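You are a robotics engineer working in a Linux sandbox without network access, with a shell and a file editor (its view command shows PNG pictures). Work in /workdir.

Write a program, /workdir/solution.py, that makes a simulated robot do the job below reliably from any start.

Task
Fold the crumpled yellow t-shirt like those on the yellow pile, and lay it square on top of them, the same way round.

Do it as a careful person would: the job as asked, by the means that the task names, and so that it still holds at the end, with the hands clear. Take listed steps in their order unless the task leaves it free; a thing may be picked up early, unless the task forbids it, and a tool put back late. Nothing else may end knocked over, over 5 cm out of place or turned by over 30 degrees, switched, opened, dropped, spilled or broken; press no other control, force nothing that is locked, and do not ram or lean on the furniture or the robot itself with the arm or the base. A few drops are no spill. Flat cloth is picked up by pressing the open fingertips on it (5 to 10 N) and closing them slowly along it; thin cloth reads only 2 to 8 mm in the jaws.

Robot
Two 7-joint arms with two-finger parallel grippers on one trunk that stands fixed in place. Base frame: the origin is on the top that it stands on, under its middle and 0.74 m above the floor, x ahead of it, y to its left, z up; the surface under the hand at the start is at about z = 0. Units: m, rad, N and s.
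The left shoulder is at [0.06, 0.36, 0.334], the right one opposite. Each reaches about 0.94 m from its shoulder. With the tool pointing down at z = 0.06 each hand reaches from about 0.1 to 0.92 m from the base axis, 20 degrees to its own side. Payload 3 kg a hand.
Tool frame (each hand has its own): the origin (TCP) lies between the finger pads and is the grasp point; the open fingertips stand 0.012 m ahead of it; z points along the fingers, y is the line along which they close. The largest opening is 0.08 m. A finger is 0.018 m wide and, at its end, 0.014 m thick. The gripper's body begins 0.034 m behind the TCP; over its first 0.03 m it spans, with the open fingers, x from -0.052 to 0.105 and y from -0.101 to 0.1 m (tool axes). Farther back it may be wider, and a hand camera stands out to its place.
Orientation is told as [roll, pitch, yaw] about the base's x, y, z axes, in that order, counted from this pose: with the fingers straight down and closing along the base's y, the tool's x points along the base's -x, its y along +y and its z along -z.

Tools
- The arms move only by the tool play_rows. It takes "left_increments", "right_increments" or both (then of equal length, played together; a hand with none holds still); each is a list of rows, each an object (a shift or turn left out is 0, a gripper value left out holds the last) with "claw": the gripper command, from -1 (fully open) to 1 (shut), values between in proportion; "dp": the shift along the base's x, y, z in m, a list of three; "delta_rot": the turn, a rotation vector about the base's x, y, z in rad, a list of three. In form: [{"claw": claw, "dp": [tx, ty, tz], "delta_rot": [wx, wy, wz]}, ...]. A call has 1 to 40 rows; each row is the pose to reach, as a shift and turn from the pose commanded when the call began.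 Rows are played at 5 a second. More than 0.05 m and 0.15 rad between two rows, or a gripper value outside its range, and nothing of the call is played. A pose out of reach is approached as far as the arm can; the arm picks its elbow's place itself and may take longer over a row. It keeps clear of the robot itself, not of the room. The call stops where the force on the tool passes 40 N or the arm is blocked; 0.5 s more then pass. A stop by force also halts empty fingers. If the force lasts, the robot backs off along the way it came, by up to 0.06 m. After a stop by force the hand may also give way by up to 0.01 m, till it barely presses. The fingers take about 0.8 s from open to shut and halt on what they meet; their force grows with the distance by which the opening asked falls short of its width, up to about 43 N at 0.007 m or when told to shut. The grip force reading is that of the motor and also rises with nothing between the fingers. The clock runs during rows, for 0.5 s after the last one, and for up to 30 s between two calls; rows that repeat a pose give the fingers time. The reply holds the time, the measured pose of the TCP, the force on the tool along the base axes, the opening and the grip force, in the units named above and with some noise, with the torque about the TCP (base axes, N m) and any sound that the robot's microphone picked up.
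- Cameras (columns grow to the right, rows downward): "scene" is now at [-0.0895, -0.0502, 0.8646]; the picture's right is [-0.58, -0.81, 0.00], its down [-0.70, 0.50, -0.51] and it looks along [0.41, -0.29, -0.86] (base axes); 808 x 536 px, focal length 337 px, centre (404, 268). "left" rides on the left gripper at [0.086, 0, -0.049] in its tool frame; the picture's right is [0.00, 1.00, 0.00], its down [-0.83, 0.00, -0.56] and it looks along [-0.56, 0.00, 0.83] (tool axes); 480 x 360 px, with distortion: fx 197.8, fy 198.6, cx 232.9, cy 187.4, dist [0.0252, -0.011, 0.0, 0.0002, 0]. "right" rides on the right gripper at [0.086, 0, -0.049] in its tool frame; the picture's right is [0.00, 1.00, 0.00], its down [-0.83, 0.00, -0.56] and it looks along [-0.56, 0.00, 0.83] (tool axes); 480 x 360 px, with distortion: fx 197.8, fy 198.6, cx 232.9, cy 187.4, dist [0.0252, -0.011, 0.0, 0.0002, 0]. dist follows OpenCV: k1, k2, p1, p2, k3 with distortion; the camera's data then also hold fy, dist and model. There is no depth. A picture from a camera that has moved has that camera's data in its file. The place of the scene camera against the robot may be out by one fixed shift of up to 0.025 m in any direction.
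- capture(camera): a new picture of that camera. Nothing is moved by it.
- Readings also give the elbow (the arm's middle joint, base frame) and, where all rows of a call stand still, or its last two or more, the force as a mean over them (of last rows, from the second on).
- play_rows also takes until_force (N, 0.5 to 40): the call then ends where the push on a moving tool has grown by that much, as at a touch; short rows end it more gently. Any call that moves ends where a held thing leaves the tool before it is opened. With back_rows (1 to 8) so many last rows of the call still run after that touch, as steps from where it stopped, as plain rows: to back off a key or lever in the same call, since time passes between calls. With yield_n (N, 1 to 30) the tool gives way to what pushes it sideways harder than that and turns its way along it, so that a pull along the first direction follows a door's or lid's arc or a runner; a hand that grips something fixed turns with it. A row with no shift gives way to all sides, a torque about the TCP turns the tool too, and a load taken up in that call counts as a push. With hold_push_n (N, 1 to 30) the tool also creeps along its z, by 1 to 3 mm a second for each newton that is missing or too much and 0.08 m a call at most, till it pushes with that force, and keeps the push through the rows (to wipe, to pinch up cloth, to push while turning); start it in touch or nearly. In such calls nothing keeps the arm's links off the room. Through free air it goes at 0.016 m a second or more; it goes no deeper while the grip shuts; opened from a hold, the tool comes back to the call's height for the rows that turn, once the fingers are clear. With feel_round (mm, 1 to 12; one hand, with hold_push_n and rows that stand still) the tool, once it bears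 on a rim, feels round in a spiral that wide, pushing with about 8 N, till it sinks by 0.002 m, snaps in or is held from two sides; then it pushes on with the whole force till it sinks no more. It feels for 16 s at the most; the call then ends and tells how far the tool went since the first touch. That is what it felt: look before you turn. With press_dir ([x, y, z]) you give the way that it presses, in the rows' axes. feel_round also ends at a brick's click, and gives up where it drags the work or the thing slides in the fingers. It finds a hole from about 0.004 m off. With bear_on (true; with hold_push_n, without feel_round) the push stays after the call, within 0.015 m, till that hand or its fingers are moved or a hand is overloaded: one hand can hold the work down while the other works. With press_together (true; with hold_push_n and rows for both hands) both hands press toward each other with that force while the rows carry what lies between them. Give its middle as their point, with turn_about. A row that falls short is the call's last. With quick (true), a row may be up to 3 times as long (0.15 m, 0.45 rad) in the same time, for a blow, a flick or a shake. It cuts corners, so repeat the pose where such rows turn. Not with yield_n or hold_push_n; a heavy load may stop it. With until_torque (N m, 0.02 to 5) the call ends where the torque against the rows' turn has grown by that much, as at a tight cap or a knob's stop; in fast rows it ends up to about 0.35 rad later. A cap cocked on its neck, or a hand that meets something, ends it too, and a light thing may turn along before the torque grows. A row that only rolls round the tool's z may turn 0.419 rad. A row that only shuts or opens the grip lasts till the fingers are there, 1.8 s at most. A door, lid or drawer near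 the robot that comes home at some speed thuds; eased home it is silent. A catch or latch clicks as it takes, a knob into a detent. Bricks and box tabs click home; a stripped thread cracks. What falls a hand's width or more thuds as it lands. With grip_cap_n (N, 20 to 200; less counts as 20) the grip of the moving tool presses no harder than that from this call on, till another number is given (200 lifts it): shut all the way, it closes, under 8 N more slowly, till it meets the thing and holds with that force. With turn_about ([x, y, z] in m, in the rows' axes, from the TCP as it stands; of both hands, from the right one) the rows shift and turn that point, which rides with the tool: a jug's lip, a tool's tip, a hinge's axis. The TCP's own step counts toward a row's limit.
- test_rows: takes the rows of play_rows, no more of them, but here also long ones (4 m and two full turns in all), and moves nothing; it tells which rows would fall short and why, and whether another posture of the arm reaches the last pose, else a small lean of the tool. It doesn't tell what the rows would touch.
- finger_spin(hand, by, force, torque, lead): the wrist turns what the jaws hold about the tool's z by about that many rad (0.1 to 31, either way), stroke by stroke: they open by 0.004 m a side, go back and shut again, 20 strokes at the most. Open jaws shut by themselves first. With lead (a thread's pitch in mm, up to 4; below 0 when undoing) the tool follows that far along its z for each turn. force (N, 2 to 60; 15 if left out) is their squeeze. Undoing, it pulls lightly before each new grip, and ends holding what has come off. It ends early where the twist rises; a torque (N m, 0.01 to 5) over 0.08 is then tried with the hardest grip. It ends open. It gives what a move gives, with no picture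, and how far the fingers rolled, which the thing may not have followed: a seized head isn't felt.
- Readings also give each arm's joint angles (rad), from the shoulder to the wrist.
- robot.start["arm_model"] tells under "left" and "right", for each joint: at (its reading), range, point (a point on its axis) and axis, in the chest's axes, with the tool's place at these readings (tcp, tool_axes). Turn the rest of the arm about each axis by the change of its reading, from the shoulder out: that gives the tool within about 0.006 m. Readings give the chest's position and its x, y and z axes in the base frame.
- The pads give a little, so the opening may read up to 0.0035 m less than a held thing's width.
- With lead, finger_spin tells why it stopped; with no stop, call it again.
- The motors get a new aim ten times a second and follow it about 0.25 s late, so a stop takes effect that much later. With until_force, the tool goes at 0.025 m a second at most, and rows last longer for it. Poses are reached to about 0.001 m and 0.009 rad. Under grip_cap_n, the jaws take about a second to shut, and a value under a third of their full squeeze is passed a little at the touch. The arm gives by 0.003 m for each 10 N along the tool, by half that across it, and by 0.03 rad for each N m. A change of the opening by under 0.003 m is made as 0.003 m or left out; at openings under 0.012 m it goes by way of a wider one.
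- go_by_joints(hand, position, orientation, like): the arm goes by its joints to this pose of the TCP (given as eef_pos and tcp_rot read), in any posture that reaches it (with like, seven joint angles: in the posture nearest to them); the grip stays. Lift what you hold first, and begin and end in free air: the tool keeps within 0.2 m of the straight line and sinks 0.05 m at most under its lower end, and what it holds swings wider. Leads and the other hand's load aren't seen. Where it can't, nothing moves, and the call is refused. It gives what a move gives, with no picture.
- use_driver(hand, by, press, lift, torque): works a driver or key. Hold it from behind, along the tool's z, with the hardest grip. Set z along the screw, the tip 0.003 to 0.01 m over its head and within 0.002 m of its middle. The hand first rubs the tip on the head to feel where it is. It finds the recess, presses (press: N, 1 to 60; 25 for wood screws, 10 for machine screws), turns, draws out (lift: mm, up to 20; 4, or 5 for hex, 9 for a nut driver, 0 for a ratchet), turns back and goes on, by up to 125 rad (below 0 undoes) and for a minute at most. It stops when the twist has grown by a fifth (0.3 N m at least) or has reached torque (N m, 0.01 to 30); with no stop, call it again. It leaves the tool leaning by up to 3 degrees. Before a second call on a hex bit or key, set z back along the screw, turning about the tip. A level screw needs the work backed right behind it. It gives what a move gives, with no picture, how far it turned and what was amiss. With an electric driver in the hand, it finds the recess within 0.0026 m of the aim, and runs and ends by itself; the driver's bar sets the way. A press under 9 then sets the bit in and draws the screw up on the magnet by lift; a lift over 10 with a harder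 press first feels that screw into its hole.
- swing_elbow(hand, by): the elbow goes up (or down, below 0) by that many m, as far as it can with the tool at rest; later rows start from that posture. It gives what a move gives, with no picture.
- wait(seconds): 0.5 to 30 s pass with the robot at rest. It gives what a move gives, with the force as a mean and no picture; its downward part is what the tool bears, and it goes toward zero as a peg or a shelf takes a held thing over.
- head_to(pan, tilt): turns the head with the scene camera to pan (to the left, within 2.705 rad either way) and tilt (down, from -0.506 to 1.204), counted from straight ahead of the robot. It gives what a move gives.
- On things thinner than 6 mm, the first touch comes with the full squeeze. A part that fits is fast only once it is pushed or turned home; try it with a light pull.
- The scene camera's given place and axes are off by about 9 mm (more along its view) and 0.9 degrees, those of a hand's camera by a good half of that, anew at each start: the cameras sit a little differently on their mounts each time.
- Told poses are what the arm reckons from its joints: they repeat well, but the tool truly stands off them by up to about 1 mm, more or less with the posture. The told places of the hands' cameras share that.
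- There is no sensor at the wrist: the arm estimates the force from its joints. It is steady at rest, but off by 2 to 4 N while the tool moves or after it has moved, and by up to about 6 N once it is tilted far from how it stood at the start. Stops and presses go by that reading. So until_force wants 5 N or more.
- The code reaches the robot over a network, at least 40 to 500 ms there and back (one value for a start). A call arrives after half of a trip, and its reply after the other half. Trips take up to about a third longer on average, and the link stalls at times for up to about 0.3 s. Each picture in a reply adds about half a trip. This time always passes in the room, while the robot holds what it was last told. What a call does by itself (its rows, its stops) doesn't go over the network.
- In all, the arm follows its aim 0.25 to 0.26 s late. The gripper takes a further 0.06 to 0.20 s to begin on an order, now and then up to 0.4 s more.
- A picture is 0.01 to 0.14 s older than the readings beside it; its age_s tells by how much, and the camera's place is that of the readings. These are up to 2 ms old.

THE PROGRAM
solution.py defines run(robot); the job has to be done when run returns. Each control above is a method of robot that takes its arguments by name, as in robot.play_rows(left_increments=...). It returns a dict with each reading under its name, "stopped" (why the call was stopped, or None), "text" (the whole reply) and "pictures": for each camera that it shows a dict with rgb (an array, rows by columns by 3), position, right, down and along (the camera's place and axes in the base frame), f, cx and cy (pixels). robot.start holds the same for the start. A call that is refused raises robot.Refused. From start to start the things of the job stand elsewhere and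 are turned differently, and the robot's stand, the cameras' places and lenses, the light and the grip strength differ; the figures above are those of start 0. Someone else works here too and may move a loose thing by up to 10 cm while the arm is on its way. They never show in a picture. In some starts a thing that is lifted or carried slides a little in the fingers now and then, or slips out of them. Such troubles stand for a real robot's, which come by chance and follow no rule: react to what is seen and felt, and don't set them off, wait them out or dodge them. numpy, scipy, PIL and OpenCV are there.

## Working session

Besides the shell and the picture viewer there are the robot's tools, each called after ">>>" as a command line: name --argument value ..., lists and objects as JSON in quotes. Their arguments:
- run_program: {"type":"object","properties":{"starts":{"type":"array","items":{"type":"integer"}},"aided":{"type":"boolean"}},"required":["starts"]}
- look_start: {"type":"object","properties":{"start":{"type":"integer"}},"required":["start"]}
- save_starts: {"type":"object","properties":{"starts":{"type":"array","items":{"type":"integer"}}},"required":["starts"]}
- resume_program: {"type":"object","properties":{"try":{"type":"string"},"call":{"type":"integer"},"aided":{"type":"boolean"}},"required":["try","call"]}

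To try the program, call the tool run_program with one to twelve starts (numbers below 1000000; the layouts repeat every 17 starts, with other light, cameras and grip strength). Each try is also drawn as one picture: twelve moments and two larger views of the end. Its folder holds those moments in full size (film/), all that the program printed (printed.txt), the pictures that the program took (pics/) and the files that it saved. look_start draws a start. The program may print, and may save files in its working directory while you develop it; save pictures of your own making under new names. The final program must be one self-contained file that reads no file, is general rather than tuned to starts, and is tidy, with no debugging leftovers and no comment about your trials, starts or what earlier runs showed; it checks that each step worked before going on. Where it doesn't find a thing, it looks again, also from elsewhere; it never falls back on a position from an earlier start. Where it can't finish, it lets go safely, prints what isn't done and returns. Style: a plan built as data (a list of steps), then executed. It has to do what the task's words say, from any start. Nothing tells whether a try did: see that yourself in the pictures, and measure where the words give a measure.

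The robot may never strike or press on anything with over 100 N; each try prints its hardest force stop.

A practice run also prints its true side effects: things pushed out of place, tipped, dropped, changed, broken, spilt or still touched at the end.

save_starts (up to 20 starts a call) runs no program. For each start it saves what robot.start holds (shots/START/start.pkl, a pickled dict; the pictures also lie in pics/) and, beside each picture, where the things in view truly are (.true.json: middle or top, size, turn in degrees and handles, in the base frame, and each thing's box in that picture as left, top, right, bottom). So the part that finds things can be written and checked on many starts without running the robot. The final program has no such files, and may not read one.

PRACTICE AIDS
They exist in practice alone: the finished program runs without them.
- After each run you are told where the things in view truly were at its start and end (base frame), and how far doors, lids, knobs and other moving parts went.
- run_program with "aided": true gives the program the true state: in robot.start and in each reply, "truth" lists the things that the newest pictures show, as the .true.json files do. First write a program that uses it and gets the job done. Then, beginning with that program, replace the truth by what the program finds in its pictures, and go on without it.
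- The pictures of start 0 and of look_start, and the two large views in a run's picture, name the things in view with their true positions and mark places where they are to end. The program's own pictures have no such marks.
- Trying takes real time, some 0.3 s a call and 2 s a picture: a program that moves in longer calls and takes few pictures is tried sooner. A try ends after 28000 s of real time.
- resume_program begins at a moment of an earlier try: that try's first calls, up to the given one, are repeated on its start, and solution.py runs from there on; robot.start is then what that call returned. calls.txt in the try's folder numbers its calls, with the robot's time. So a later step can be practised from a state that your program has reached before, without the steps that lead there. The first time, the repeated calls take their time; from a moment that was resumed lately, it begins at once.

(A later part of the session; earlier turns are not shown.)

```bash
cd /workdir && cat src/vision.py src/shirt.py src/dev.py
```

```text
# ---------------------------------------------------------------- pictures and maps

CELL = 0.002
MAP_LOW = np.array([-0.02, -0.80])
MAP_SHAPE = (320, 900)
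MAP_XY = MAP_LOW + CELL * np.stack(np.indices(MAP_SHAPE), axis=-1)


def disc(radius):
    size = 2 * round(radius / CELL) + 1
    return cv2.getStructuringElement(cv2.MORPH_ELLIPSE, (size, size))


def grow(mask, radius):
    return cv2.dilate(mask.astype(np.uint8), disc(radius)) > 0


def shrink(mask, radius):
    return cv2.erode(mask.astype(np.uint8), disc(radius)) > 0


def blobs(mask, least_area):
    """The connected parts of a mask, largest first."""
    count, labels, stats, _ = cv2.connectedComponentsWithStats(mask.astype(np.uint8))
    order = sorted(range(1, count), key=lambda k: -stats[k, cv2.CC_STAT_AREA])
    return [labels == k for k in order if stats[k, cv2.CC_STAT_AREA] * CELL ** 2 >= least_area]


def area_of(mask):
    return float(mask.sum()) * CELL ** 2


def paint(polygon):
    mask = np.zeros(MAP_SHAPE, np.uint8)
    cells = (np.asarray(polygon) - MAP_LOW) / CELL
    cv2.fillPoly(mask, [np.round(8 * cells[:, ::-1]).astype(np.int32)], 1, shift=3)
    return mask > 0


def sample(field, points):
    cells = (np.asarray(points) - MAP_LOW) / CELL
    return ndimage.map_coordinates(field, np.moveaxis(cells, -1, 0), order=1, mode="nearest")


def outline_of(mask):
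    contours, _ = cv2.findContours(mask.astype(np.uint8), cv2.RETR_EXTERNAL, cv2.CHAIN_APPROX_NONE)
    return MAP_LOW + CELL * max(contours, key=len)[:, 0, ::-1]


class View:
    """One picture with its camera; mount is the camera's error (shift, turn) in its own axes."""

    def __init__(self, name, picture, mount=np.zeros(6)):
        self.name, self.picture = name, picture
        told = np.column_stack([picture["right"], picture["down"], picture["along"]])
        self.axes = told @ Rotation.from_rotvec(mount[3:]).as_matrix()
        self.place = np.asarray(picture["position"], float) + told @ mount[:3]
        self.focal = np.array([picture["f"], picture.get("fy", picture["f"])])
        self.centre = np.array([picture["cx"], picture["cy"]])
        self.radial = picture.get("dist", [0.0, 0.0])[:2]

    def swell(self, ray):
        square = np.minimum((ray ** 2).sum(-1, keepdims=True), 3.0)
        return 1.0 + self.radial[0] * square + self.radial[1] * square ** 2

    def pixels(self, xy, z):
        local = (xy - self.place[:2]) @ self.axes[:2] + (z - self.place[2]) * self.axes[2]
        ray = local[..., :2] / np.maximum(local[..., 2:], 1e-3)
        return self.centre + self.focal * ray * self.swell(ray)

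    def ground(self, pixels, z):
        seen = ray = (pixels - self.centre) / self.focal
        for _ in range(3):
            ray = seen / self.swell(ray)
        sight = ray @ self.axes[:, :2].T + self.axes[:, 2]
        return self.place[:2] + sight[..., :2] * (z - self.place[2]) / sight[..., 2:]

    def map(self, z):
        """The picture redrawn from above on a level plane."""
        return Colours(self.picture["rgb"], self.pixels(MAP_XY, z))


def chroma(rgb):
    log = np.log(rgb + 8.0)
    return log[..., 0] - log[..., 1], log[..., 2] - log[..., 1], log.mean(-1)


class Colours:
    """A picture sampled at a grid of pixels and sorted by colour, measured against the table's blue."""

    def __init__(self, rgb, pixels):
        rgb = cv2.GaussianBlur(rgb.astype(np.float32), (0, 0), 0.6)
        red, blue, _ = chroma(rgb[::3, ::3])
        bluish = (blue - red > 0.25) & (blue > 0.1)
        usable = bluish.sum() > 200
        table_red, table_blue = (np.median(red[bluish]), np.median(blue[bluish])) if usable else (-0.18, 0.25)
        pixels = pixels.astype(np.float32)
        self.seen = ((pixels > 1) & (pixels < np.array(rgb.shape[1::-1]) - 2)).all(-1)
        self.rgb = cv2.remap(rgb, pixels[..., 0], pixels[..., 1], cv2.INTER_LINEAR)
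        red, blue, self.light = chroma(self.rgb)
        red, blue = red - table_red, blue - table_blue
        off_grey = red + 0.7 * blue
        self.table = self.seen & (np.abs(off_grey) < 0.08) & (blue > -0.11)
        self.yellow = self.seen & (blue < -0.5) & (red > 0.08) & (off_grey < -0.11)
        self.sun = self.seen & (red > 0.7) & (blue < -0.6)
        self.sea = self.seen & (off_grey < -0.11) & (red < 0.03) & (blue > -0.3)
        self.floor = self.seen & (off_grey > 0.12) & (blue > -0.58)
        self.cloth = self.seen & ((off_grey < -0.11) | (blue < -0.7) & (red > 0.3))

    def grain(self):
        """The table's fine mottling, and where it is clearly visible."""
        weight = shrink(cv2.medianBlur(self.table.astype(np.uint8), 5), 0.008).astype(np.float32)

        def smooth(sigma):
            return cv2.GaussianBlur(self.light * weight, (0, 0), sigma) / (cv2.GaussianBlur(weight, (0, 0), sigma) + 1e-4)

        return np.clip(smooth(1.2) - smooth(4.0), -0.012, 0.012) * weight, weight


def match_grain(first, second, reach):
    """Pairs of map points at which two maps show the same patch of table."""
    (grain_a, weight_a), (grain_b, weight_b) = first, second
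    half, pairs = 22, []
    edge = half + reach
    grain_b = np.pad(grain_b, edge)
    cover = cv2.blur(weight_a * weight_b, (2 * half + 1, 2 * half + 1))
    for i in range(half, MAP_SHAPE[0] - half, half):
        for j in range(half, MAP_SHAPE[1] - half, half):
            if cover[i, j] < 0.7:
                continue
            score = cv2.matchTemplate(grain_b[i:i + 2 * edge + 1, j:j + 2 * edge + 1],
                                      grain_a[i - half:i + half + 1, j - half:j + half + 1], cv2.TM_CCOEFF_NORMED)
            r, c = np.unravel_index(score.argmax(), score.shape)
            if score[r, c] < 0.35 or not (0 < r < 2 * reach and 0 < c < 2 * reach):
                continue
            fine = [0.5 * (before - after) / (before - 2 * peak + after - 1e-9)
                    for before, peak, after in (score[r - 1:r + 2, c], score[r, c - 1:c + 2])]
            pairs.append([MAP_XY[i, j], MAP_XY[i, j] + CELL * (np.array([r, c]) + fine - reach)])
    return np.array(pairs).reshape(-1, 2, 2)


def calibrate(shots):
    """Finds the mount errors under which all pictures show the table's grain at the same places."""
    names = ("scene",) + HANDS
    spread = np.array([[0.015] * 3 + [0.012] * 3] + [[0.004] * 3 + [0.007] * 3] * 2)
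    mounts = np.zeros((3, 6))

    def views_for(values):
        return [View(name, picture, values[names.index(name)]) for name, picture in shots]

    def gaps(values, matches):
        views = views_for(values)
        return np.concatenate([views[a].ground(pixels_a, 0.0) - views[b].ground(pixels_b, 0.0)
                               for a, b, pixels_a, pixels_b in matches])

    def misfit(scaled, matches, slack):
        gap = gaps(scaled.reshape(3, 6) * spread, matches) / slack
        return np.concatenate([(gap / np.sqrt(1.0 + (gap ** 2).sum(1, keepdims=True) / 4.0)).ravel(), scaled])

    agreeing = 0
    for reach, slacks in ((30, (0.02, 0.008, 0.003)), (5, (0.0015,))):
        views = views_for(mounts)
        grains = [view.map(0.0).grain() for view in views]
        matches = []
        for b in range(len(views)):
            for a in range(b):
                if views[a].name != "scene" or views[b].name != "scene":
                    pairs = match_grain(grains[a], grains[b], reach)
                    matches.append((a, b, views[a].pixels(pairs[:, 0], 0.0), views[b].pixels(pairs[:, 1], 0.0)))
        for slack in slacks:
            mounts = spread * optimize.least_squares(misfit, (mounts / spread).ravel(), args=(matches, slack),
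                                                     max_nfev=15).x.reshape(3, 6)
        agreeing = int((np.linalg.norm(gaps(mounts, matches), axis=1) < 0.003).sum())
    return dict(zip(names, mounts)), agreeing


# ---------------------------------------------------------------- the shirt's cut

# Points of the flat shirt are (down from the neck line, across from the middle), in m.
HALF_CUT = [(0.010, 0.0), (0.0, 0.054), (0.055, 0.155), (0.115, 0.250), (0.197, 0.203), (0.182, 0.158), (0.420, 0.152)]
CUT = np.array(HALF_CUT + [(down, -side) for down, side in HALF_CUT[:0:-1]])
CUT_LOW, CUT_CELL = np.array([-0.2, -0.45]), 0.001


def cut_distances():
    inside = np.zeros((820, 900), np.uint8)
    cv2.fillPoly(inside, [np.round((CUT - CUT_LOW) / CUT_CELL)[:, ::-1].astype(np.int32)], 1)
    return CUT_CELL * (ndimage.distance_transform_edt(1 - inside) - ndimage.distance_transform_edt(inside))


CUT_DISTANCE = cut_distances()


def outside_cut(points):
    """How far points of the shirt's plane lie outside its outline; below 0 inside."""
    cells = np.moveaxis((points - CUT_LOW) / CUT_CELL, -1, 0)
    return ndimage.map_coordinates(CUT_DISTANCE, cells, order=1, mode="nearest")


def along_outline(polygon, step):
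    ends = np.roll(polygon, -1, axis=0)
    return np.vstack([np.linspace(a, b, max(1, round(np.linalg.norm(b - a) / step)), endpoint=False)
                      for a, b in zip(polygon, ends)])


class Drape:
    """The shirt lying doubled: its crease as (x, y, heading) on the table and as (down, across, heading) in the cut.

    On the table the cloth lies to the left of the crease."""

    def __init__(self, values):
        self.values = np.asarray(values, float)
        self.table_axes, self.cut_axes = (np.array([direction(angle), across(direction(angle))]) for angle in self.values[2::3])

    def in_crease(self, points):
        """Points of the cut as (along the crease, to its left)."""
        return (np.asarray(points) - self.values[3:5]) @ self.cut_axes.T

    def on_table(self, points):
        local = self.in_crease(points)
        return self.values[:2] + np.stack([local[..., 0], np.abs(local[..., 1])], -1) @ self.table_axes

    def in_cut(self, xy, half):
        return self.values[3:5] + ((xy - self.values[:2]) @ self.table_axes.T * [1.0, half]) @ self.cut_axes

    def outside(self, xy):
        within = np.minimum(outside_cut(self.in_cut(xy, 1.0)), outside_cut(self.in_cut(xy, -1.0)))
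        return np.maximum(within, (self.values[:2] - xy) @ self.table_axes[1])


def fit_drape(cloth, bare, ends):
    """The drape with its crease near two points that best explains cloth and bare table, and its mean error in m."""
    middle, along, span = (ends[0] + ends[1]) / 2, unit(ends[0] - ends[1]), np.linalg.norm(ends[0] - ends[1])
    along = along * np.sign((MAP_XY[cloth].mean(0) - middle) @ across(along))
    rim = MAP_XY[cloth & ~shrink(cloth, CELL) & grow(bare, 0.008)]
    known = ((cloth | bare) & grow(cloth, 0.12))[::4, ::4]
    xy, covered = MAP_XY[::4, ::4][known], cloth[::4, ::4][known]

    def drape_for(values):
        return Drape([*(middle + values[0] * across(along)), heading(along) + values[1], *values[2:]])

    def mismatch(values):
        return np.count_nonzero((drape_for(values).outside(xy) < 0) != covered)

    def gaps(values):
        drape = drape_for(values)
        outside = drape.outside(xy)
        return np.concatenate([drape.outside(rim), np.where((outside < 0) != covered, outside, 0.0)])

    edge = along_outline(CUT, 0.02)
    guesses = [np.array([0.0, 0.0, *((a + b) / 2), heading(a - b) + turn])
               for a in edge[edge[:, 1] >= 0] for b in edge for turn in (0.0, math.pi)
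               if -0.005 < np.linalg.norm(a - b) - span < 0.06]
    if not guesses or len(rim) < 50:
        return None, math.inf
    best = min((optimize.least_squares(gaps, guess, loss="soft_l1", f_scale=0.004, x_scale=[1, 5, 1, 1, 5], max_nfev=25)
                for guess in sorted(guesses, key=mismatch)[:8]), key=lambda result: result.cost)
    return drape_for(best.x), float(np.abs(best.fun).sum() / len(rim))


import os, re, pickle
START = int(re.search(r'start(\d+)', os.getcwd()).group(1)) if 'start' in os.getcwd() else -1
def log(*a):
    with open('log.txt', 'a') as f: print(*a, file=f)
class Log:
    """development wrapper"""
    def __init__(self, robot):
        self._r = robot; self.start = robot.start; self.Refused = robot.Refused; self.t0 = time.time(); self.n = 0
        self.truth = robot.start.get('truth')
    def shirt(self):
        return [t for t in self.truth if 'own_corners' in t][0]
    def __getattr__(self, name):
        f = getattr(self._r, name)
        def g(**kw):
            res = f(**kw); self.n += 1
            s = f"#{self.n} {name} {kw.get('camera','')} real {time.time()-self.t0:.0f} clock {res.get('clock')} {res.get('stopped') or ''}"
            if 'clock' in res:
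                for h in HANDS:
                    if name != 'play_rows' or h + '_increments' in kw:
                        s += f"\n      {h[0]} {res[h+'_eef_pos']} {res[h+'_tcp_rot']} F{res[h+'_ft_force']} w{res[h+'_width']} g{res[h+'_gripper_force']}"
                        s += f"\n        q{h[0]} {res[h+'_joint angles']}"
                extra = [l for l in res['text'].split('\n') if not l.startswith(('left', 'right', 'chest', 'clock', 'head'))]
                if extra: s += '\n      ' + str(extra)
            if res.get('truth'):
                if any('own_corners' in t for t in res['truth']):
                    self.truth = res['truth']; t = self.shirt()
                    if 'clock' in res: s += f"\n      T {t['own_corners']} neck {t['neck']} open {t['lies_open']} top {t['top_z']}"
            log(s)
            return res
        return g
_dbg = [0]
def draw(rgb, mask=None, pts=(), name='', lines=()):
    im = np.clip(rgb, 0, 255).astype(np.uint8)[..., ::-1].copy()
    if mask is not None:
        im[mask & ~shrink(mask, CELL)] = (255, 0, 255)
    for l in lines:
        cv2.polylines(im, [np.round((np.asarray(l) - MAP_LOW) / CELL)[:, ::-1].astype(np.int32)], True, (0, 255, 0), 1)
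    for p in pts:
        cv2.circle(im, tuple(int(v) for v in ((np.asarray(p) - MAP_LOW) / CELL)[::-1]), 3, (0, 0, 255), -1)
    im = im[::-1, ::-1].copy()
    cv2.putText(im, f'{START}/{_dbg[0]} {name}', (200, 14), 0, .5, (0, 255, 255))
    cv2.imwrite(f'dbg{_dbg[0]:02d}.png', im); _dbg[0] += 1
```

```bash
cd /workdir && cat src/lib.py
```

```text
FOLD = 0.092
HEM = 0.41
KEYS = [(np.array([down, side * wide]), unit([out[0], side * out[1]]), name + '+-'[side < 0]) for side in (1, -1)
        for down, wide, out, name in ((HEM, FOLD, (1, 0), 'H'), (0.021, FOLD, (-0.88, 0.48), 'P'), (0.115, 0.25, (-0.3, 1), 'S'))]
Sight = namedtuple("Sight", "cloth bare sun sea rgb")
YAW = INWARD_YAW

def tips(mask, radius=0.03):
    pts = outline_of(mask)
    k = disc(radius).astype(np.float32); k /= k.sum()
    inside = sample(cv2.filter2D(mask.astype(np.float32), -1, k), pts)
    return pts, inside
def tip_axis(mask, p, radius=0.04):
    xy = MAP_XY[mask]; near = xy[np.linalg.norm(xy-p, axis=1) < radius]
    return unit(p - near.mean(0))
def snap(mask, p, out, reach=0.025):
    t = np.arange(-reach, reach, 0.0005)
    v = sample(cv2.GaussianBlur(mask.astype(np.float32),(0,0),1.0), p + t[:,None]*out) > 0.5
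    cross = np.flatnonzero(v[:-1] & ~v[1:])
    return None if not len(cross) else p + t[cross[np.abs(t[cross]).argmin()]]*out

def hold_cost(u, v):
    if u[0] < v[0]: u, v = v, u
    if u[0] < 0.35 or v[0] > 0.14 or np.linalg.norm(u-v) < 0.35: return math.inf
    side = np.sign(u[1])
    return min(abs(side*v[1]-FOLD) + 0.5*abs(side*u[1]-FOLD), 0.09 + np.linalg.norm(v - [0.115, -side*0.25]))

class X:
    def __init__(s, robot, src=None):
        s.robot = Log(robot); s.a = Arms(s.robot)
        if src:
            s.mounts, s.pc, s.edge = pickle.load(open(f'/workdir/runs/{src}/survey.pkl','rb'))
            s.setup()
    def setup(s):
        s.box = s.pc + np.array([[.125,.105],[.125,-.11],[-.135,-.11],[-.135,.105]])
        s.yc = min(0.0, s.pc[1]-0.33); EDGE[0] = s.edge
        pickle.dump(s.mounts, open('mounts.pkl','wb')); pickle.dump((s.mounts, s.pc, s.edge), open('survey.pkl','wb'))
    def survey(s):
        a = s.a
        s.robot.head_to(pan=0, tilt=1.1)
        a.to(dict(left=Pose((0.44,0.42),0.30,0,(-0.5,0)), right=Pose((0.44,-0.22),0.30,0,(-0.5,0))),speed=0.5).rest(0.4).play()
        shots = [(c, s.shot(c)) for c in HANDS]
        a.to(dict(left=Pose((0.38,0.25),0.26,YAW['left']), right=Pose((0.38,-0.28),0.26,YAW['right'])),speed=0.5).rest(0.4).play()
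        shots += [(c, s.shot(c)) for c in ('scene','left','right')]
        s.mounts, n = calibrate(shots)
        M = View('left', shots[0][1], s.mounts['left']).map(0.035); s.pc = MAP_XY[blobs(M.sun,0.0008)[0]].mean(0) - [0.026,0]
        T = blobs(shrink(View('scene', shots[2][1], s.mounts['scene']).map(0).table, 0.004), 0.01)[0]
        s.edge = float(np.median(np.where(T, MAP_XY[...,0], 0).max(0)[np.abs(MAP_XY[0,:,1])<0.15])) + 0.004
        log('edge', s.edge, 'pile', s.pc, n); s.setup()
    def shot(s, c): return s.robot.capture(camera=c)['pictures'][c]
    def look(s, cams=('scene',), z=0.004):
        cloth = np.zeros(MAP_SHAPE,bool); table = cloth.copy(); first=None
        for c in cams:
            v = View(c, s.shot(c), s.mounts[c]); m = v.map(z)
            sh = np.vstack([s.box, v.ground(v.pixels(s.box,0.045), z)])
            ok = ~paint(cv2.convexHull(sh.astype(np.float32))[:,0])
            cloth |= m.cloth & grow(m.yellow,0.03) & ok; table |= (m.table | m.floor & (MAP_XY[...,0]>s.edge-0.01)) & ok
            first = first or m
        mask = ndimage.binary_fill_holes(shrink(grow(cloth & ~table,0.004),0.004))
        mask = blobs(grow(shrink(mask,0.002),0.002), 0.002)[0]
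        return Sight(mask, table & ~mask, first.sun & mask, first.sea & shrink(mask, 0.006), first.rgb)
    def grip_pose(s, h, xy, closing, near_yaw):
        """lean about the closing line only"""
        d = unit(closing); side = across(d); side = side*np.sign(side @ (SHOULDER[h][:2]-xy))
        leans = np.outer(np.arange(0,0.66,0.01), side)
        reach, tilt = arm_posture(h, np.append(xy,0.02), leans)
        cramp = np.maximum(0.0, np.maximum(LEAST_WRIST_REACH - reach, 0.3 * (tilt - MOST_BACK_TILT)))
        return Pose(xy, 0.10, wrap(heading(d)-math.pi/2, near_yaw, math.pi), leans[cramp.argmin()])
    def pinch(s, grips, z=0.0125, gap=0.05, yaws={}):
        a = s.a
        above = {h: s.grip_pose(h, np.array(p), d, yaws.get(h, 0.7*YAW[h])) for h,(p,d) in grips.items()}
        a.to(above, speed=0.6, opening={h: gap for h in grips})
        low = {}
        for h, g in above.items():
            e = eased(h, g.at(z))
            tip = e.rotation.apply([[x,y,-0.012] for x in (.009,-.009) for y in (gap/2+.007,-gap/2-.007)])[:,2].min()
            low[h] = g.at(z-0.012-tip)
        a.to({h: g.at(g.z+0.025) for h,g in low.items()}, speed=0.24).rest(0.2)
        a.to(low, speed=0.045).rest(0.2).play()
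        for _ in range(3):
            if not a.rest(0.2, {h:gap/2 for h in grips}).rest(0.2, {h:0 for h in grips}).play(): break
        return all(a.width(h) > 0.0006 for h in grips)
    def release(s, hands):
        a = s.a
        a.rest(0.2, {h:0.05 for h in hands})
        a.to({h: a.goal[h].at(a.goal[h].z+0.08) for h in hands}, speed=0.4)
    def two(s, l, r, speed=0.24, yaw=None):
        yaw = yaw or {h: s.a.goal[h].yaw for h in HANDS}
        return s.a.to(dict(left=Pose(l[:2], l[2], yaw['left']), right=Pose(r[:2], r[2], yaw['right'])), speed=speed)
    def park(s, h): return Pose((0.42, SIDE[h]*0.42), 0.25, YAW[h])
    def straighten(s, h):
        q = list(s.a.state[h+'_joint angles'])
        if abs(q[2]) > 0.2:
            like = [q[0]+q[2], q[1], 0.0, q[3], 0.0, q[5], q[6]]
            s.a.state = s.robot.go_by_joints(hand=h, position=s.a.state[h+'_eef_pos'], orientation=s.a.state[h+'_tcp_rot'], like=like)
    def show(s, name='', cams=('scene',)):
        v = s.look(cams); draw(v.rgb, v.cloth, name=name); return v
    def both(s, x, z, span, yaw): return {h: Pose((x, s.yc+SIDE[h]*span/2), z, yaw[h]) for h in HANDS}
    def gap(s): return np.linalg.norm(s.a.aim['left'].position-s.a.aim['right'].position)
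    def strip(s, p, d, z=0.0135):
        a = s.a
        a.to({'left': s.park('left')}, speed=0.6)
        s.pinch({'right': (p-0.005*d, d)}, z=z)
        y0 = min(0.17, s.pc[1]-0.2); Y = YAW['right']
        a.to({'right': a.goal['right'].at(0.15)}, speed=0.5)
        a.to({'right': Pose((0.33, y0), 0.56, Y)}, speed=0.5).rest(0.4)
        a.to({'right': Pose((0.33, y0), 0.47, Y)}, speed=0.3)
        a.to({'right': Pose((0.38, y0-0.52), 0.07, Y), 'left': Pose((0.40,y0+0.14),0.24,YAW['left'])}, speed=0.35).play()
        s.straighten('left')
        v = s.look(('scene','left'))
        pts, ins = tips(v.cloth); dist = np.linalg.norm(pts-a.aim['right'].xy,axis=1)
        i = (dist - 0.15*ins).argmax(); p = pts[i]
        d = tip_axis(v.cloth, p); draw(v.rgb, v.cloth, [p], f'len {dist[i]:.3f} {dist.max():.3f} w {a.width("right")}')
        s.pinch({'left': (p-0.004*d, d)}, gap=0.04)
        return s.gap()
    def spread(s, span, collar=None, probe=False):
        a = s.a
        def both(x, z, span, lean=0.0, turn=0.0):
            mid = np.array([x, s.yc]); u = direction(math.pi/2+turn)
            return {h: Pose(mid+SIDE[h]*span/2*u, z, YAW[h]+turn, SIDE[h]*lean*u) for h in HANDS}
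        a.to({h: a.goal[h].at(0.10) for h in HANDS}, speed=0.4)
        a.to(both(s.edge-0.08, 0.38, span), speed=0.4).rest(0.6).play()
        pic = s.shot('scene')
        if probe:
            for k in range(1,6):
                a.to(both(s.edge-0.08, 0.38, span+0.008*k), speed=0.1).rest(0.6).play(); s.shot('scene')
            span += 0.012
        a.to(both(s.edge+0.08, 0.33, span), speed=0.3).to(both(s.edge+0.08, 0.05, span), speed=0.3).rest(0.4)
        turn, depth = 0.0, 0.30
        if collar:
            turn = 0.27*SIDE[collar]; depth = 0.24*math.cos(0.27) + (span/2+0.027)*math.sin(0.27) - 0.03
        a.to(both(s.edge-0.13, 0.035, span, 0, turn/2), speed=0.15).to(both(s.edge-depth, 0.022, span, 0.3, turn), speed=0.12).rest(0.2).play()
        s.shot('scene')
        ends = [a.aim[h].xy for h in HANDS]
        a.rest(0.2, {h: 0.04 for h in HANDS})
        a.to({h: a.goal[h].at(0.10) for h in HANDS}, speed=0.24)
        s.clear()
        return ends
    def clear(s):
        s.a.to({h: Pose((0.40, s.yc+SIDE[h]*0.30), 0.26, YAW[h]) for h in HANDS}, speed=0.5).play()
        for h in HANDS: s.straighten(h)
    def fit(s, ends):
        v = s.look(); on = MAP_XY[...,0] < s.edge-0.006
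        d, err = fit_drape(v.cloth & (on | grow(v.cloth & on, 0.02)), v.bare & on, ends)
        log('fit', err, d and d.in_cut(np.array(ends),1.0).round(3).tolist(), 'sun', area_of(v.sun), 'sea', area_of(v.sea))
        return v, d, err
    def fold_line(s, d):
        best = None
        for side in (1,-1):
            k = np.array([[0.42-0.012, side*FOLD],[0.021+0.014, side*FOLD]])
            loc = d.in_crease(k)[:,1]
            if loc[0]*loc[1] <= 0 or np.abs(loc).min() < 0.04: continue
            xy = d.on_table(k); free = outside_cut(d.in_cut(xy, -np.sign(loc[0]))).min()
            if best is None or free > best[0]: best = (free, xy)
        return best
    def unfold(s, cycles=6):
        a = s.a
        v = s.look(('scene','left','right'), 0.01)
        pts, ins = tips(v.cloth); p = pts[ins.argmin()]
        span = s.strip(p, tip_axis(v.cloth,p), 0.015)
        for k in range(cycles):
            ends = s.spread(span)
            v, d, err = s.fit(ends)
            line = [d.on_table(along_outline(CUT,0.01))] if d else []
            pick = s.fold_line(d) if err < 0.014 else None
            log('pick', pick)
            if pick is None or pick[0] < 0.012:
                pts, ins = tips(v.cloth); i = (np.minimum(pts[:,0], s.edge-0.03) - 0.3*ins).argmax(); p = pts[i]
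                draw(v.rgb, v.cloth, [p], f'poor {err:.4f}', line)
                if k < cycles-1: span = s.strip(p-0.015*tip_axis(v.cloth,p), tip_axis(v.cloth,p))
                continue
            xy = pick[1][np.argsort(-pick[1][:,1])]
            draw(v.rgb, v.cloth, xy, f'{err:.4f} free {pick[0]:.3f}', line)
            if k == cycles-1: break
            along = unit(xy[0]-xy[1]); turn = heading(along) - math.pi/2
            s.pinch({h: (p, across(along)) for h, p in zip(HANDS, xy)}, gap=0.04, yaws={h: YAW[h]+turn for h in HANDS})
            span = np.linalg.norm(xy[0]-xy[1])
    def fold_b(s, v, d, width=0.189):
        a = s.a
        side = -np.sign(d.in_cut(d.values[:2], 1.0)[1])
        out = d.table_axes[1]
        corner = d.on_table(np.array([0.42-0.02, side*0.152-side*0.02]))
        end = snap(v.cloth, corner+[0,0.02], np.array([0,1.0]), 0.04)
        hem = snap(v.cloth, end + [0.02,-0.02], out, 0.04)
        pts = outline_of(v.cloth); tip = pts[pts[:,0] > pts[:,0].max()-0.008].mean(0); tip[0] = pts[:,0].max()
        hh, sh = HANDS
        log('hem', hem, 'tip', tip, 'edge', s.edge)
        clip = Pose((s.edge+0.017, tip[1]), 0.007, YAW[sh], (-1.0, 0))
        a.to({sh: Pose((s.edge+0.05, tip[1]), 0.12, YAW[sh], clip.lean)}, speed=0.5, opening={sh: 0.05})
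        a.to({sh: Pose((s.edge+0.045, tip[1]), 0.012, YAW[sh], clip.lean)}, speed=0.24).rest(0.2).to({sh: clip}, speed=0.1).rest(0.2).play()
        a.rest(0.2, {sh: 0}).play()
        s.pinch({hh: (hem-0.006*out, out)}, gap=0.04, z=0.0125)
        start = dict(a.goal); cre = {h: snap(v.cloth, np.array([d.values[0], y]), -out, 0.04) for h, y in ((hh, hem[1]), (sh, -0.1+s.yc))}
        R = {hh: (hem - cre[hh]) @ out - width, sh: (tip - cre[sh]) @ out - width}
        log('R', R)
        for t in np.linspace(0, math.pi, 9)[1:]:
            g = {}
            for h, p, short in ((hh, hem, 0.008), (sh, tip, 0.02)):
                c = p - out*R[h]
                lean = start[h].lean*max(0, 1-t/(math.pi/2)) + out*0.3*max(0, t/(math.pi/2)-1)
                r0 = (start[h].xy - c) @ out
                rr = r0 + (R[h] - short - r0)*t/math.pi
                g[h] = Pose(c + out*rr*math.cos(t), start[h].z + (0.026-start[h].z)*t/math.pi + 0.85*rr*math.sin(t), start[h].yaw, lean)
            a.to(g, speed=0.12)
        a.rest(0.2).play()
        a.rest(0.2, {h: 0.03 for h in HANDS})
        a.to({h: Pose(a.goal[h].xy-0.02*out, 0.10, a.goal[h].yaw) for h in HANDS}, speed=0.2); s.clear()
    def shots(s):
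        for c in ('scene',)+HANDS: s.shot(c)
    def rect(s, name, z=0.008):
        v = s.look(z=z); box = cv2.boxPoints(cv2.minAreaRect(outline_of(v.cloth).astype(np.float32))).astype(float)
        u, w = box[1]-box[0], box[2]-box[1]
        if abs(u[1]) < abs(w[1]): u, w = w, u
        u = u*np.sign(u[1])
        draw(v.rgb, v.cloth, name=f'{name} {np.linalg.norm(u):.3f} x {np.linalg.norm(w):.3f}', lines=[box]); log(name, box.mean(0), u, w)
        return box.mean(0), unit(u), np.linalg.norm(u), np.linalg.norm(w)
    def pair(s, mid, z, u, half, lean=(0,0)):
        """u points out of the strip's end"""
        w = across(u); w = w*np.sign(w[0]); far = 'left' if u[1] > 0 else 'right'
        return {far: Pose(mid+half*w, z, heading(w), -0.6*w+lean), OTHER[far]: Pose(mid-half*w, z, heading(w), lean)}
    def tips_at(s, h, g, z, gap):
        return g.at(z-eased(h, g.at(0.02)).rotation.apply([[x,y,-0.012] for x in (.009,-.009) for y in (gap/2+.014,-gap/2-.014)])[:,2].min())
    def close(s, hands, gap):
        for _ in range(3):
            if not s.a.rest(0.2, {h:gap/2 for h in hands}).rest(0.2, {h:0 for h in hands}).play(): break
    def end_of(s, name, z, end, cams=('scene',)):
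        v = s.look(cams, z=z); box = cv2.boxPoints(cv2.minAreaRect(outline_of(v.cloth).astype(np.float32))).astype(float)
        u, w = box[1]-box[0], box[2]-box[1]
        if abs(u@end) < abs(w@end): u, w = w, u
        L = np.linalg.norm(u); u = unit(u*np.sign(u@end)); w = -across(u); c = box.mean(0)
        sides = [snap(v.cloth, c+u*(L/2-0.03)+k*0.09*w, k*w, 0.04) for k in (1,-1)]
        mid = (sides[0]+sides[1])/2; half = (sides[0]-sides[1])@w/2
        ends = [snap(v.cloth, mid+k*(half-0.02)*w+0.02*u, u, 0.04) for k in (1,-1)]
        mid = mid + u*(((ends[0]+ends[1])/2-mid)@u)
        draw(v.rgb, v.cloth, sides+ends, f'{name} {L:.3f} x {2*half:.3f}', lines=[box]); log(name, c, L, half*2, mid)
        return mid, u, half, (mid-c)@u + L/2, c
    def cross(s, end, inset=0.025):
        a = s.a; mid, u, half, L, _ = s.end_of('strip', 0.007, np.array([0,end])); half -= 0.016
        far = 'left' if end > 0 else 'right'; gap = 0.04; mid = mid-0.008*u
        up = s.pair(mid, 0.12, u, half)
        a.to({far: Pose(up[far].xy+[0.05,0.04*end], 0.14, up[far].yaw, up[far].lean)}, speed=0.5, opening={h: gap for h in HANDS})
        a.to(up, speed=0.4)
        low = {h: s.tips_at(h, g, 0.001, gap) for h, g in up.items()}
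        a.to({h: g.at(g.z+0.03) for h,g in low.items()}, speed=0.24).rest(0.2)
        log('why', a.to(low, speed=0.045).rest(0.2).play()); s.close(HANDS, gap); s.shots()
        H = 0.5*L-0.025; half += 0.003
        a.to(s.pair(mid+0.03*u, 0.12, u, half), speed=0.15).to(s.pair(mid+0.045*u, H+0.025, u, half), speed=0.15)
        top = mid-0.06*u
        a.to(s.pair(top, H, u, half), speed=0.15).rest(0.4)
        log('why', a.play()); s.shots()
        v = s.look((far,), 0.005); tail = [snap(v.cloth, top-0.21*u+k*0.05*across(u), -u, 0.09) for k in (1,-1)]
        draw(v.rgb, v.cloth, tail, 'tail'); reach = (top-(tail[0]+tail[1])/2)@u - inset; log('reach', reach)
        for t in np.linspace(0, math.pi/2, 6)[1:]:
            a.to(s.pair(top-u*reach*math.sin(t), 0.04+(H-0.04)*math.cos(t), u, half, u*0.45*math.sin(t)), speed=0.12)
        log('why', a.rest(0.2).play()); s.shots()
        a.rest(0.4, {h: 0.03 for h in HANDS})
        a.to({h: Pose(g.xy-0.035*u, g.z+0.005, g.yaw, g.lean) for h, g in a.goal.items()}, speed=0.1)
        a.to({h: g.at(0.12) for h, g in a.goal.items()}, speed=0.3)
        a.to({far: Pose((0.45, s.yc+0.12*end), 0.2, -0.5*end)}, speed=0.4); s.clear()
    def overview(s, xy):
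        s.a.to({'left': Pose(np.array(xy)+[0.10,0], 0.30, 0, (-0.55,0))}, speed=0.5).rest(0.4).play(); return View('left', s.shot('left'), s.mounts['left'])
    def slide(s, h, c, to, yaw, turn, top=0.0, force=5):
        a = s.a
        a.to({h: Pose(c, top+0.09, yaw)}, speed=0.5, opening={h: 0.08}).to({h: Pose(c, top+0.035, yaw)}, speed=0.2).rest(0.4).play()
        a.to({h: a.goal[h].at(top+0.004)}, speed=0.05).play(until_force=force)
        a.to({h: Pose(to, a.goal[h].z, yaw+turn)}, speed=0.1, rows=round(abs(turn)/0.09)+1).rest(0.2)
        a.to({h: a.goal[h].at(top+0.12)}, speed=0.3)
    def print_pose(s, xy, z):
        m = s.overview(xy).map(z); sun = blobs(m.sun, 0.0006)[0]; c = MAP_XY[sun].mean(0)
        sea = blobs(m.sea & grow(sun, 0.09), 0.002)[0]
        box = cv2.boxPoints(cv2.minAreaRect(outline_of(sea).astype(np.float32))).astype(float)
        u = max((box[1]-box[0], box[2]-box[1]), key=np.linalg.norm); u = unit(across(u)); u = u*np.sign(u@(box.mean(0)-c))
        draw(m.rgb, blobs(m.cloth,0.01)[0], [c], 'pile', [box]); log('print', c-0.026*u, heading(u))
        return c-0.026*u, heading(u)
    def side_by_side(s, mid, z, half, pitch, splay, turn=0.0):
        return {h: Pose.of(np.append(mid+SIDE[h]*half*across(direction(turn)), z),
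                Rotation.from_euler('zxyz'[:3], [YAW[h], -SIDE[h]*splay[h], -pitch]) if not turn else
                Rotation.from_rotvec([0,0,turn])*Rotation.from_euler('zxy', [YAW[h], -SIDE[h]*splay[h], -pitch]), YAW[h]) for h in HANDS}
    def clip_end(s):
        a = s.a; mid, u, half, L, c = s.end_of('overhang', 0.008, np.array([1.0,0])); half -= 0.018
        spl = dict(left=0.3, right=0.3); p = np.array([s.edge+0.016, mid[1]])
        a.to(s.side_by_side(p+[0.02,0], 0.14, half+0.04, -1.0, spl), speed=0.5, opening={h:0.07 for h in HANDS})
        a.to(s.side_by_side(p+[0.045,0], 0.025, half, -1.0, spl), speed=0.24).rest(0.2)
        log('why', a.to(s.side_by_side(p, 0.011, half, -1.0, spl), speed=0.1).rest(0.2).play()); s.shots()
        s.close(HANDS, 0.07); s.shots()
        return p, half, L-(mid[0]-p[0])
    def lay(s, p, half, hang, pile, turn, pitch, end_z=0.035):
        a = s.a; top = 0.042; spl = dict(left=0.3, right=0.3); half += 0.003; H = hang+top+0.035
        a.to(s.side_by_side(p+[-0.02,0], 0.08, half, -0.9, spl), speed=0.15)
        a.to(s.side_by_side(p+[-0.08,0], H, half, -0.2, spl), speed=0.15).rest(0.2)
        log('why', a.play()); s.shots()
        u = direction(turn); far = pile+0.1145*u; spl = dict(left=0.6, right=0.65)
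        start = far-0.005*u
        a.to(s.side_by_side(start, H, half, 0, spl, turn), speed=0.2).rest(1.0)
        log('why', a.play()); s.shots()
        a.to(s.side_by_side(start, hang+top+0.008, half, 0, spl, turn), speed=0.1)
        run = hang-(0.0 if pitch > 0 else 0.02)
        for f in (0.25,0.5,0.75,1.0):
            a.to(s.side_by_side(start-u*run*f, top+end_z+(1-f)*(hang+0.008-end_z), half, pitch*f, spl, turn), speed=0.1)
            if f == 0.5: log('why', a.play()); s.shots()
        log('why', a.rest(0.2).play()); s.shots()
        a.rest(0.4, {h: 0.03 for h in HANDS})
        if pitch > 0: a.to({h: g.shifted(-0.025*u, 0.012) for h, g in a.goal.items()}, speed=0.08)
        a.to({h: g.shifted((0,0.02*SIDE[h]), 0.06) for h, g in a.goal.items()}, speed=0.2)
        a.to({'right': Pose((0.40, -0.1), 0.26, YAW['right']), 'left': Pose((0.40, pile[1]+0.1), 0.26, YAW['left'])}, speed=0.5)
        log('why', a.play())
```

```bash
cd /workdir && cat src/exp_two.py src/exp.py; cat tools/dbg.py tools/lg.sh tools/fake.py tools/show.py
```

```text
def splayed(h, xy, z, pitch=0.0, least=0.3):
    best = None
    for splay in np.arange(least, 0.95, 0.02):
        p = Pose.of(np.append(xy, z), Rotation.from_euler('zxy', [YAW[h], -SIDE[h]*splay, -pitch]), YAW[h])
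        reach, tilt = arm_posture(h, p.position, p.lean[None])
        bad = max(0, LEAST_WRIST_REACH+0.003-reach[0], reach[0]-0.70, 0.3*(tilt[0]-MOST_BACK_TILT))
        if best is None or bad < best[0]-1e-6: best = (bad, p)
    return best[1]
def duo(mid, z, half, pitch=0.0): return {h: splayed(h, mid+[0,SIDE[h]*half], z, pitch) for h in HANDS}

def go(a):
    why = a.play(); assert not why, why
def run(robot):
    x = X(robot, '011_start16'); a = x.a
    c, th = x.print_pose(x.pc, 0.042)
    P = lambda y, z: Pose((c[0]-0.005, y), z, math.pi/2, (0,-0.5))
    a.to({'left': P(c[1]+0.14, 0.15)}, speed=0.5, opening={'left': 0.08}).to({'left': P(c[1]+0.14, 0.021)}, speed=0.15).rest(0.2)
    go(a.to({'left': P(c[1]+0.122, 0.021)}, speed=0.08))
    for y, v in ((c[1]+0.10, 0.01), (c[1]+0.07, 0.02), (c[1]+0.02, 0.04), (0.455+0.0945+0.014, 0.06)):
        for k in range(4):
            if not a.to({'left': P(y, 0.021)}, speed=v).play(): break
    a.to({'left': a.goal['left'].shifted((0,0.03),0.01)}, speed=0.15).to({'left': a.goal['left'].at(0.15)}, speed=0.3)
    pile, th = x.print_pose(c+[0,-0.2], 0.042)
    log('truth', [t for t in x.robot.truth if 'own_corners' not in t])
    assert pile[1] < 0.5
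    x.box = x.box + (pile-x.pc)
    x.clear()
    p, half, hang = x.clip_end()
    top = 0.042; half += 0.002; H = hang+top+0.035; spl = dict(left=0.3, right=0.3)
    a.to(x.side_by_side(p+[-0.02,0], 0.08, half, -0.9, spl), speed=0.15)
    a.to(x.side_by_side(p+[-0.08,0], H, half, -0.2, spl), speed=0.15).rest(0.2)
    start = pile+[0.1145,0]
    a.to(duo(np.array([0.46,0.2]), H, half), speed=0.2)
    a.to(duo(start+[0.005,0], H, half), speed=0.2).rest(1.0)
    go(a); x.shots()
    a.to(duo(start+[0.005,0], hang+top+0.008, half), speed=0.1)
    h_end = 0.055; end = pile+[-0.1145+0.025+h_end-0.013-0.005, 0]
    for f in (0.25,0.5,0.75,1.0):
        a.to(duo(start+f*(end-start), top+h_end+0.005+(1-f)*(hang+0.003-h_end), half), speed=0.1)
        if f == 0.5: go(a); x.shots()
    go(a.rest(0.2)); x.shots()
    log('why', a.rest(1.0, {h: 0.07 for h in HANDS}).play()); x.shots()
    a.to({h: g.shifted((0,0.05*SIDE[h]), 0.03) for h, g in a.goal.items()}, speed=0.15).play(); x.shots()
    a.to({h: g.shifted((0.05,0.0), 0.08) for h, g in a.goal.items()}, speed=0.3)
    a.to({'right': Pose((0.36, 0.1), 0.2, YAW['right'], (0,0.5))}, speed=0.5)
    x.print_pose(pile, 0.06); x.shots()

def run(robot):
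    x = X(robot, '011_start16'); a = x.a; h = 'left'
    c = np.array([0.308, 0.488]); lean = (-0.1, 0.4)
    P = lambda y, z=0.0175: Pose((c[0], y), z, YAW[h], lean)
    a.to({h: P(c[1]-0.15, 0.15), 'right': x.park('right')}, speed=0.5, opening={h: 0.0}).to({h: P(c[1]-0.14)}, speed=0.15).to({h: P(c[1]-0.118)}, speed=0.06).rest(0.2).play(); x.shot(h)
    for k in range(4):
        for _ in range(3):
            if not a.to({h: P(c[1]-0.106+0.04*(k+1))}, speed=0.02+0.005*k).play(): break
        x.shot(h)
        log([(t['centre'], t['yaw']) for t in x.robot.truth if 'own_corners' not in t])
    a.to({h: a.goal[h].shifted((0,-0.03),0.01)}, speed=0.15).to({h: a.goal[h].at(0.13)}, speed=0.2)
    x.print_pose(c+[0,0.16], 0.06)
import sys,glob
sys.path.insert(0,'/workdir/tools')
from vis import *
import re,os; os.system('rm -f /workdir/pics/o.png')
n=int(sys.argv[1]); only=[int(x) for x in sys.argv[2].split(',')] if len(sys.argv)>2 and sys.argv[2]!='-' else None
lo=int(sys.argv[3]) if len(sys.argv)>3 else 0; hi=int(sys.argv[4]) if len(sys.argv)>4 else 999
runs=sorted(glob.glob(f'/workdir/runs/{n:03d}_*'),key=lambda r:int(re.search(r'start(\d+)',r).group(1)))
ims=[]
for r in runs:
    if only and int(re.search(r'start(\d+)',r).group(1)) not in only: continue
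    fs=sorted(glob.glob(r+'/dbg*.png'))[lo:hi]
    for f in fs:
        im=cv2.imread(f)
        if im.shape[1]==900:
            t=im[:20,195:575].copy(); im=im[:270,335:715].copy(); im[-20:]=t
        ims.append(im)
im=tile(ims,max(1,min(len(ims),1900//max(i.shape[1] for i in ims))))
cv2.imwrite('/workdir/pics/o.png',im)
grep -v " T \[" /workdir/runs/$1/log.txt | grep -v "  q[lr] " | grep -v "^#.*capture" | grep -v "\['stops so far[^']*'\]" | cut -c1-220
# dry run of solution.py against a kinematic dummy: checks row limits and code paths
import sys,pickle,os,numpy as np,glob
sys.path.insert(0,'/workdir/tools')
from vis import load
from scipy.spatial.transform import Rotation as R
class Fake:
    class Refused(Exception): pass
    def __init__(s,run):
        n=int(run.split('start')[1]); s.start=pickle.load(open(f'/workdir/shots/{n%17}/start.pkl','rb')); s.st={k:v for k,v in s.start.items() if k!='pictures'}
        s.pics={c:[f for f in sorted(glob.glob(run+f'/pics/*_{c}.png'))[1:]] for c in('scene','left','right')}; s.st['clock']=0.
    def head_to(s,**k): return dict(s.st)
    def wait(s,**k): return dict(s.st)
    def go_by_joints(s,hand,position,orientation,like=None):
        s.st[hand+'_eef_pos']=list(position); s.st[hand+'_tcp_rot']=list(orientation); return dict(s.st)
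    def capture(s,camera):
        l=s.pics[camera]; f=l.pop(0) if len(l)>1 else l[0]
        return dict(pictures={camera:load(f)},stopped=None,text='')
    def play_rows(s,quick=False,**k):
        for h in('left','right'):
            rows=k.get(h+'_increments')
            if not rows: continue
            assert len(rows)<=40
            p=np.zeros(3); r=R.identity(); m=3 if quick else 1
            for x in rows:
                q=R.from_rotvec(x['delta_rot']); assert np.linalg.norm(x['dp']-p)<=.05*m,(h,x,p); assert (q*r.inv()).magnitude()<=.15*m,(h,x,(q*r.inv()).magnitude())
                p=np.array(x['dp']); r=q
                if 'claw' in x: s.st[h+'_width']=max(.003,.04*(1-x['claw']))
            s.st[h+'_eef_pos']=list(np.round(s.st[h+'_eef_pos']+p,6)); s.st[h+'_tcp_rot']=list(np.round((r*R.from_euler('xyz',s.st[h+'_tcp_rot'])).as_euler('xyz'),6))
            s.st[h+'_ft_force']=[0,0,max(0,(0.016-s.st[h+'_eef_pos'][2])*3000)]
            n=len(rows)
        s.st['clock']+=.2*n+.5
        return dict(s.st)
if __name__=='__main__':
    run=sys.argv[1]; d='/tmp/fake_start'+run.split('start')[1]; os.makedirs(d,exist_ok=True); os.chdir(d); os.system('rm -f *')
    import runpy; f=Fake('/workdir/runs/'+run); runpy.run_path('/workdir/solution.py')['run'](f); print('ok clock',f.st['clock'])
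import sys,glob,re
sys.path.insert(0,'/workdir/tools')
from vis import *
import os; os.system('rm -f /workdir/pics/o.png')
run=sorted(glob.glob(f'/workdir/runs/{int(sys.argv[1]):03d}_*'))[0]
fs=sorted(glob.glob(run+'/pics/*.png'))
lo=int(sys.argv[2]) if len(sys.argv)>2 else 1; hi=int(sys.argv[3]) if len(sys.argv)>3 else 9999
fs=[f for f in fs if lo<=int(f.split('/')[-1][:3])<=hi]
ims=[]
for f in fs:
    im=cv2.imread(f)
    im=im[90:390,200:600] if "scene" in f else im; im=cv2.resize(im,(480,360),interpolation=cv2.INTER_AREA if 'scene' in f else cv2.INTER_CUBIC)
    cv2.putText(im,f.split('/')[-1],(5,20),0,.6,(0,255,255),2); ims.append(im)
cv2.imwrite('/workdir/pics/o.png',tile(ims,4)); print([f.split('/')[-1] for f in fs])
```

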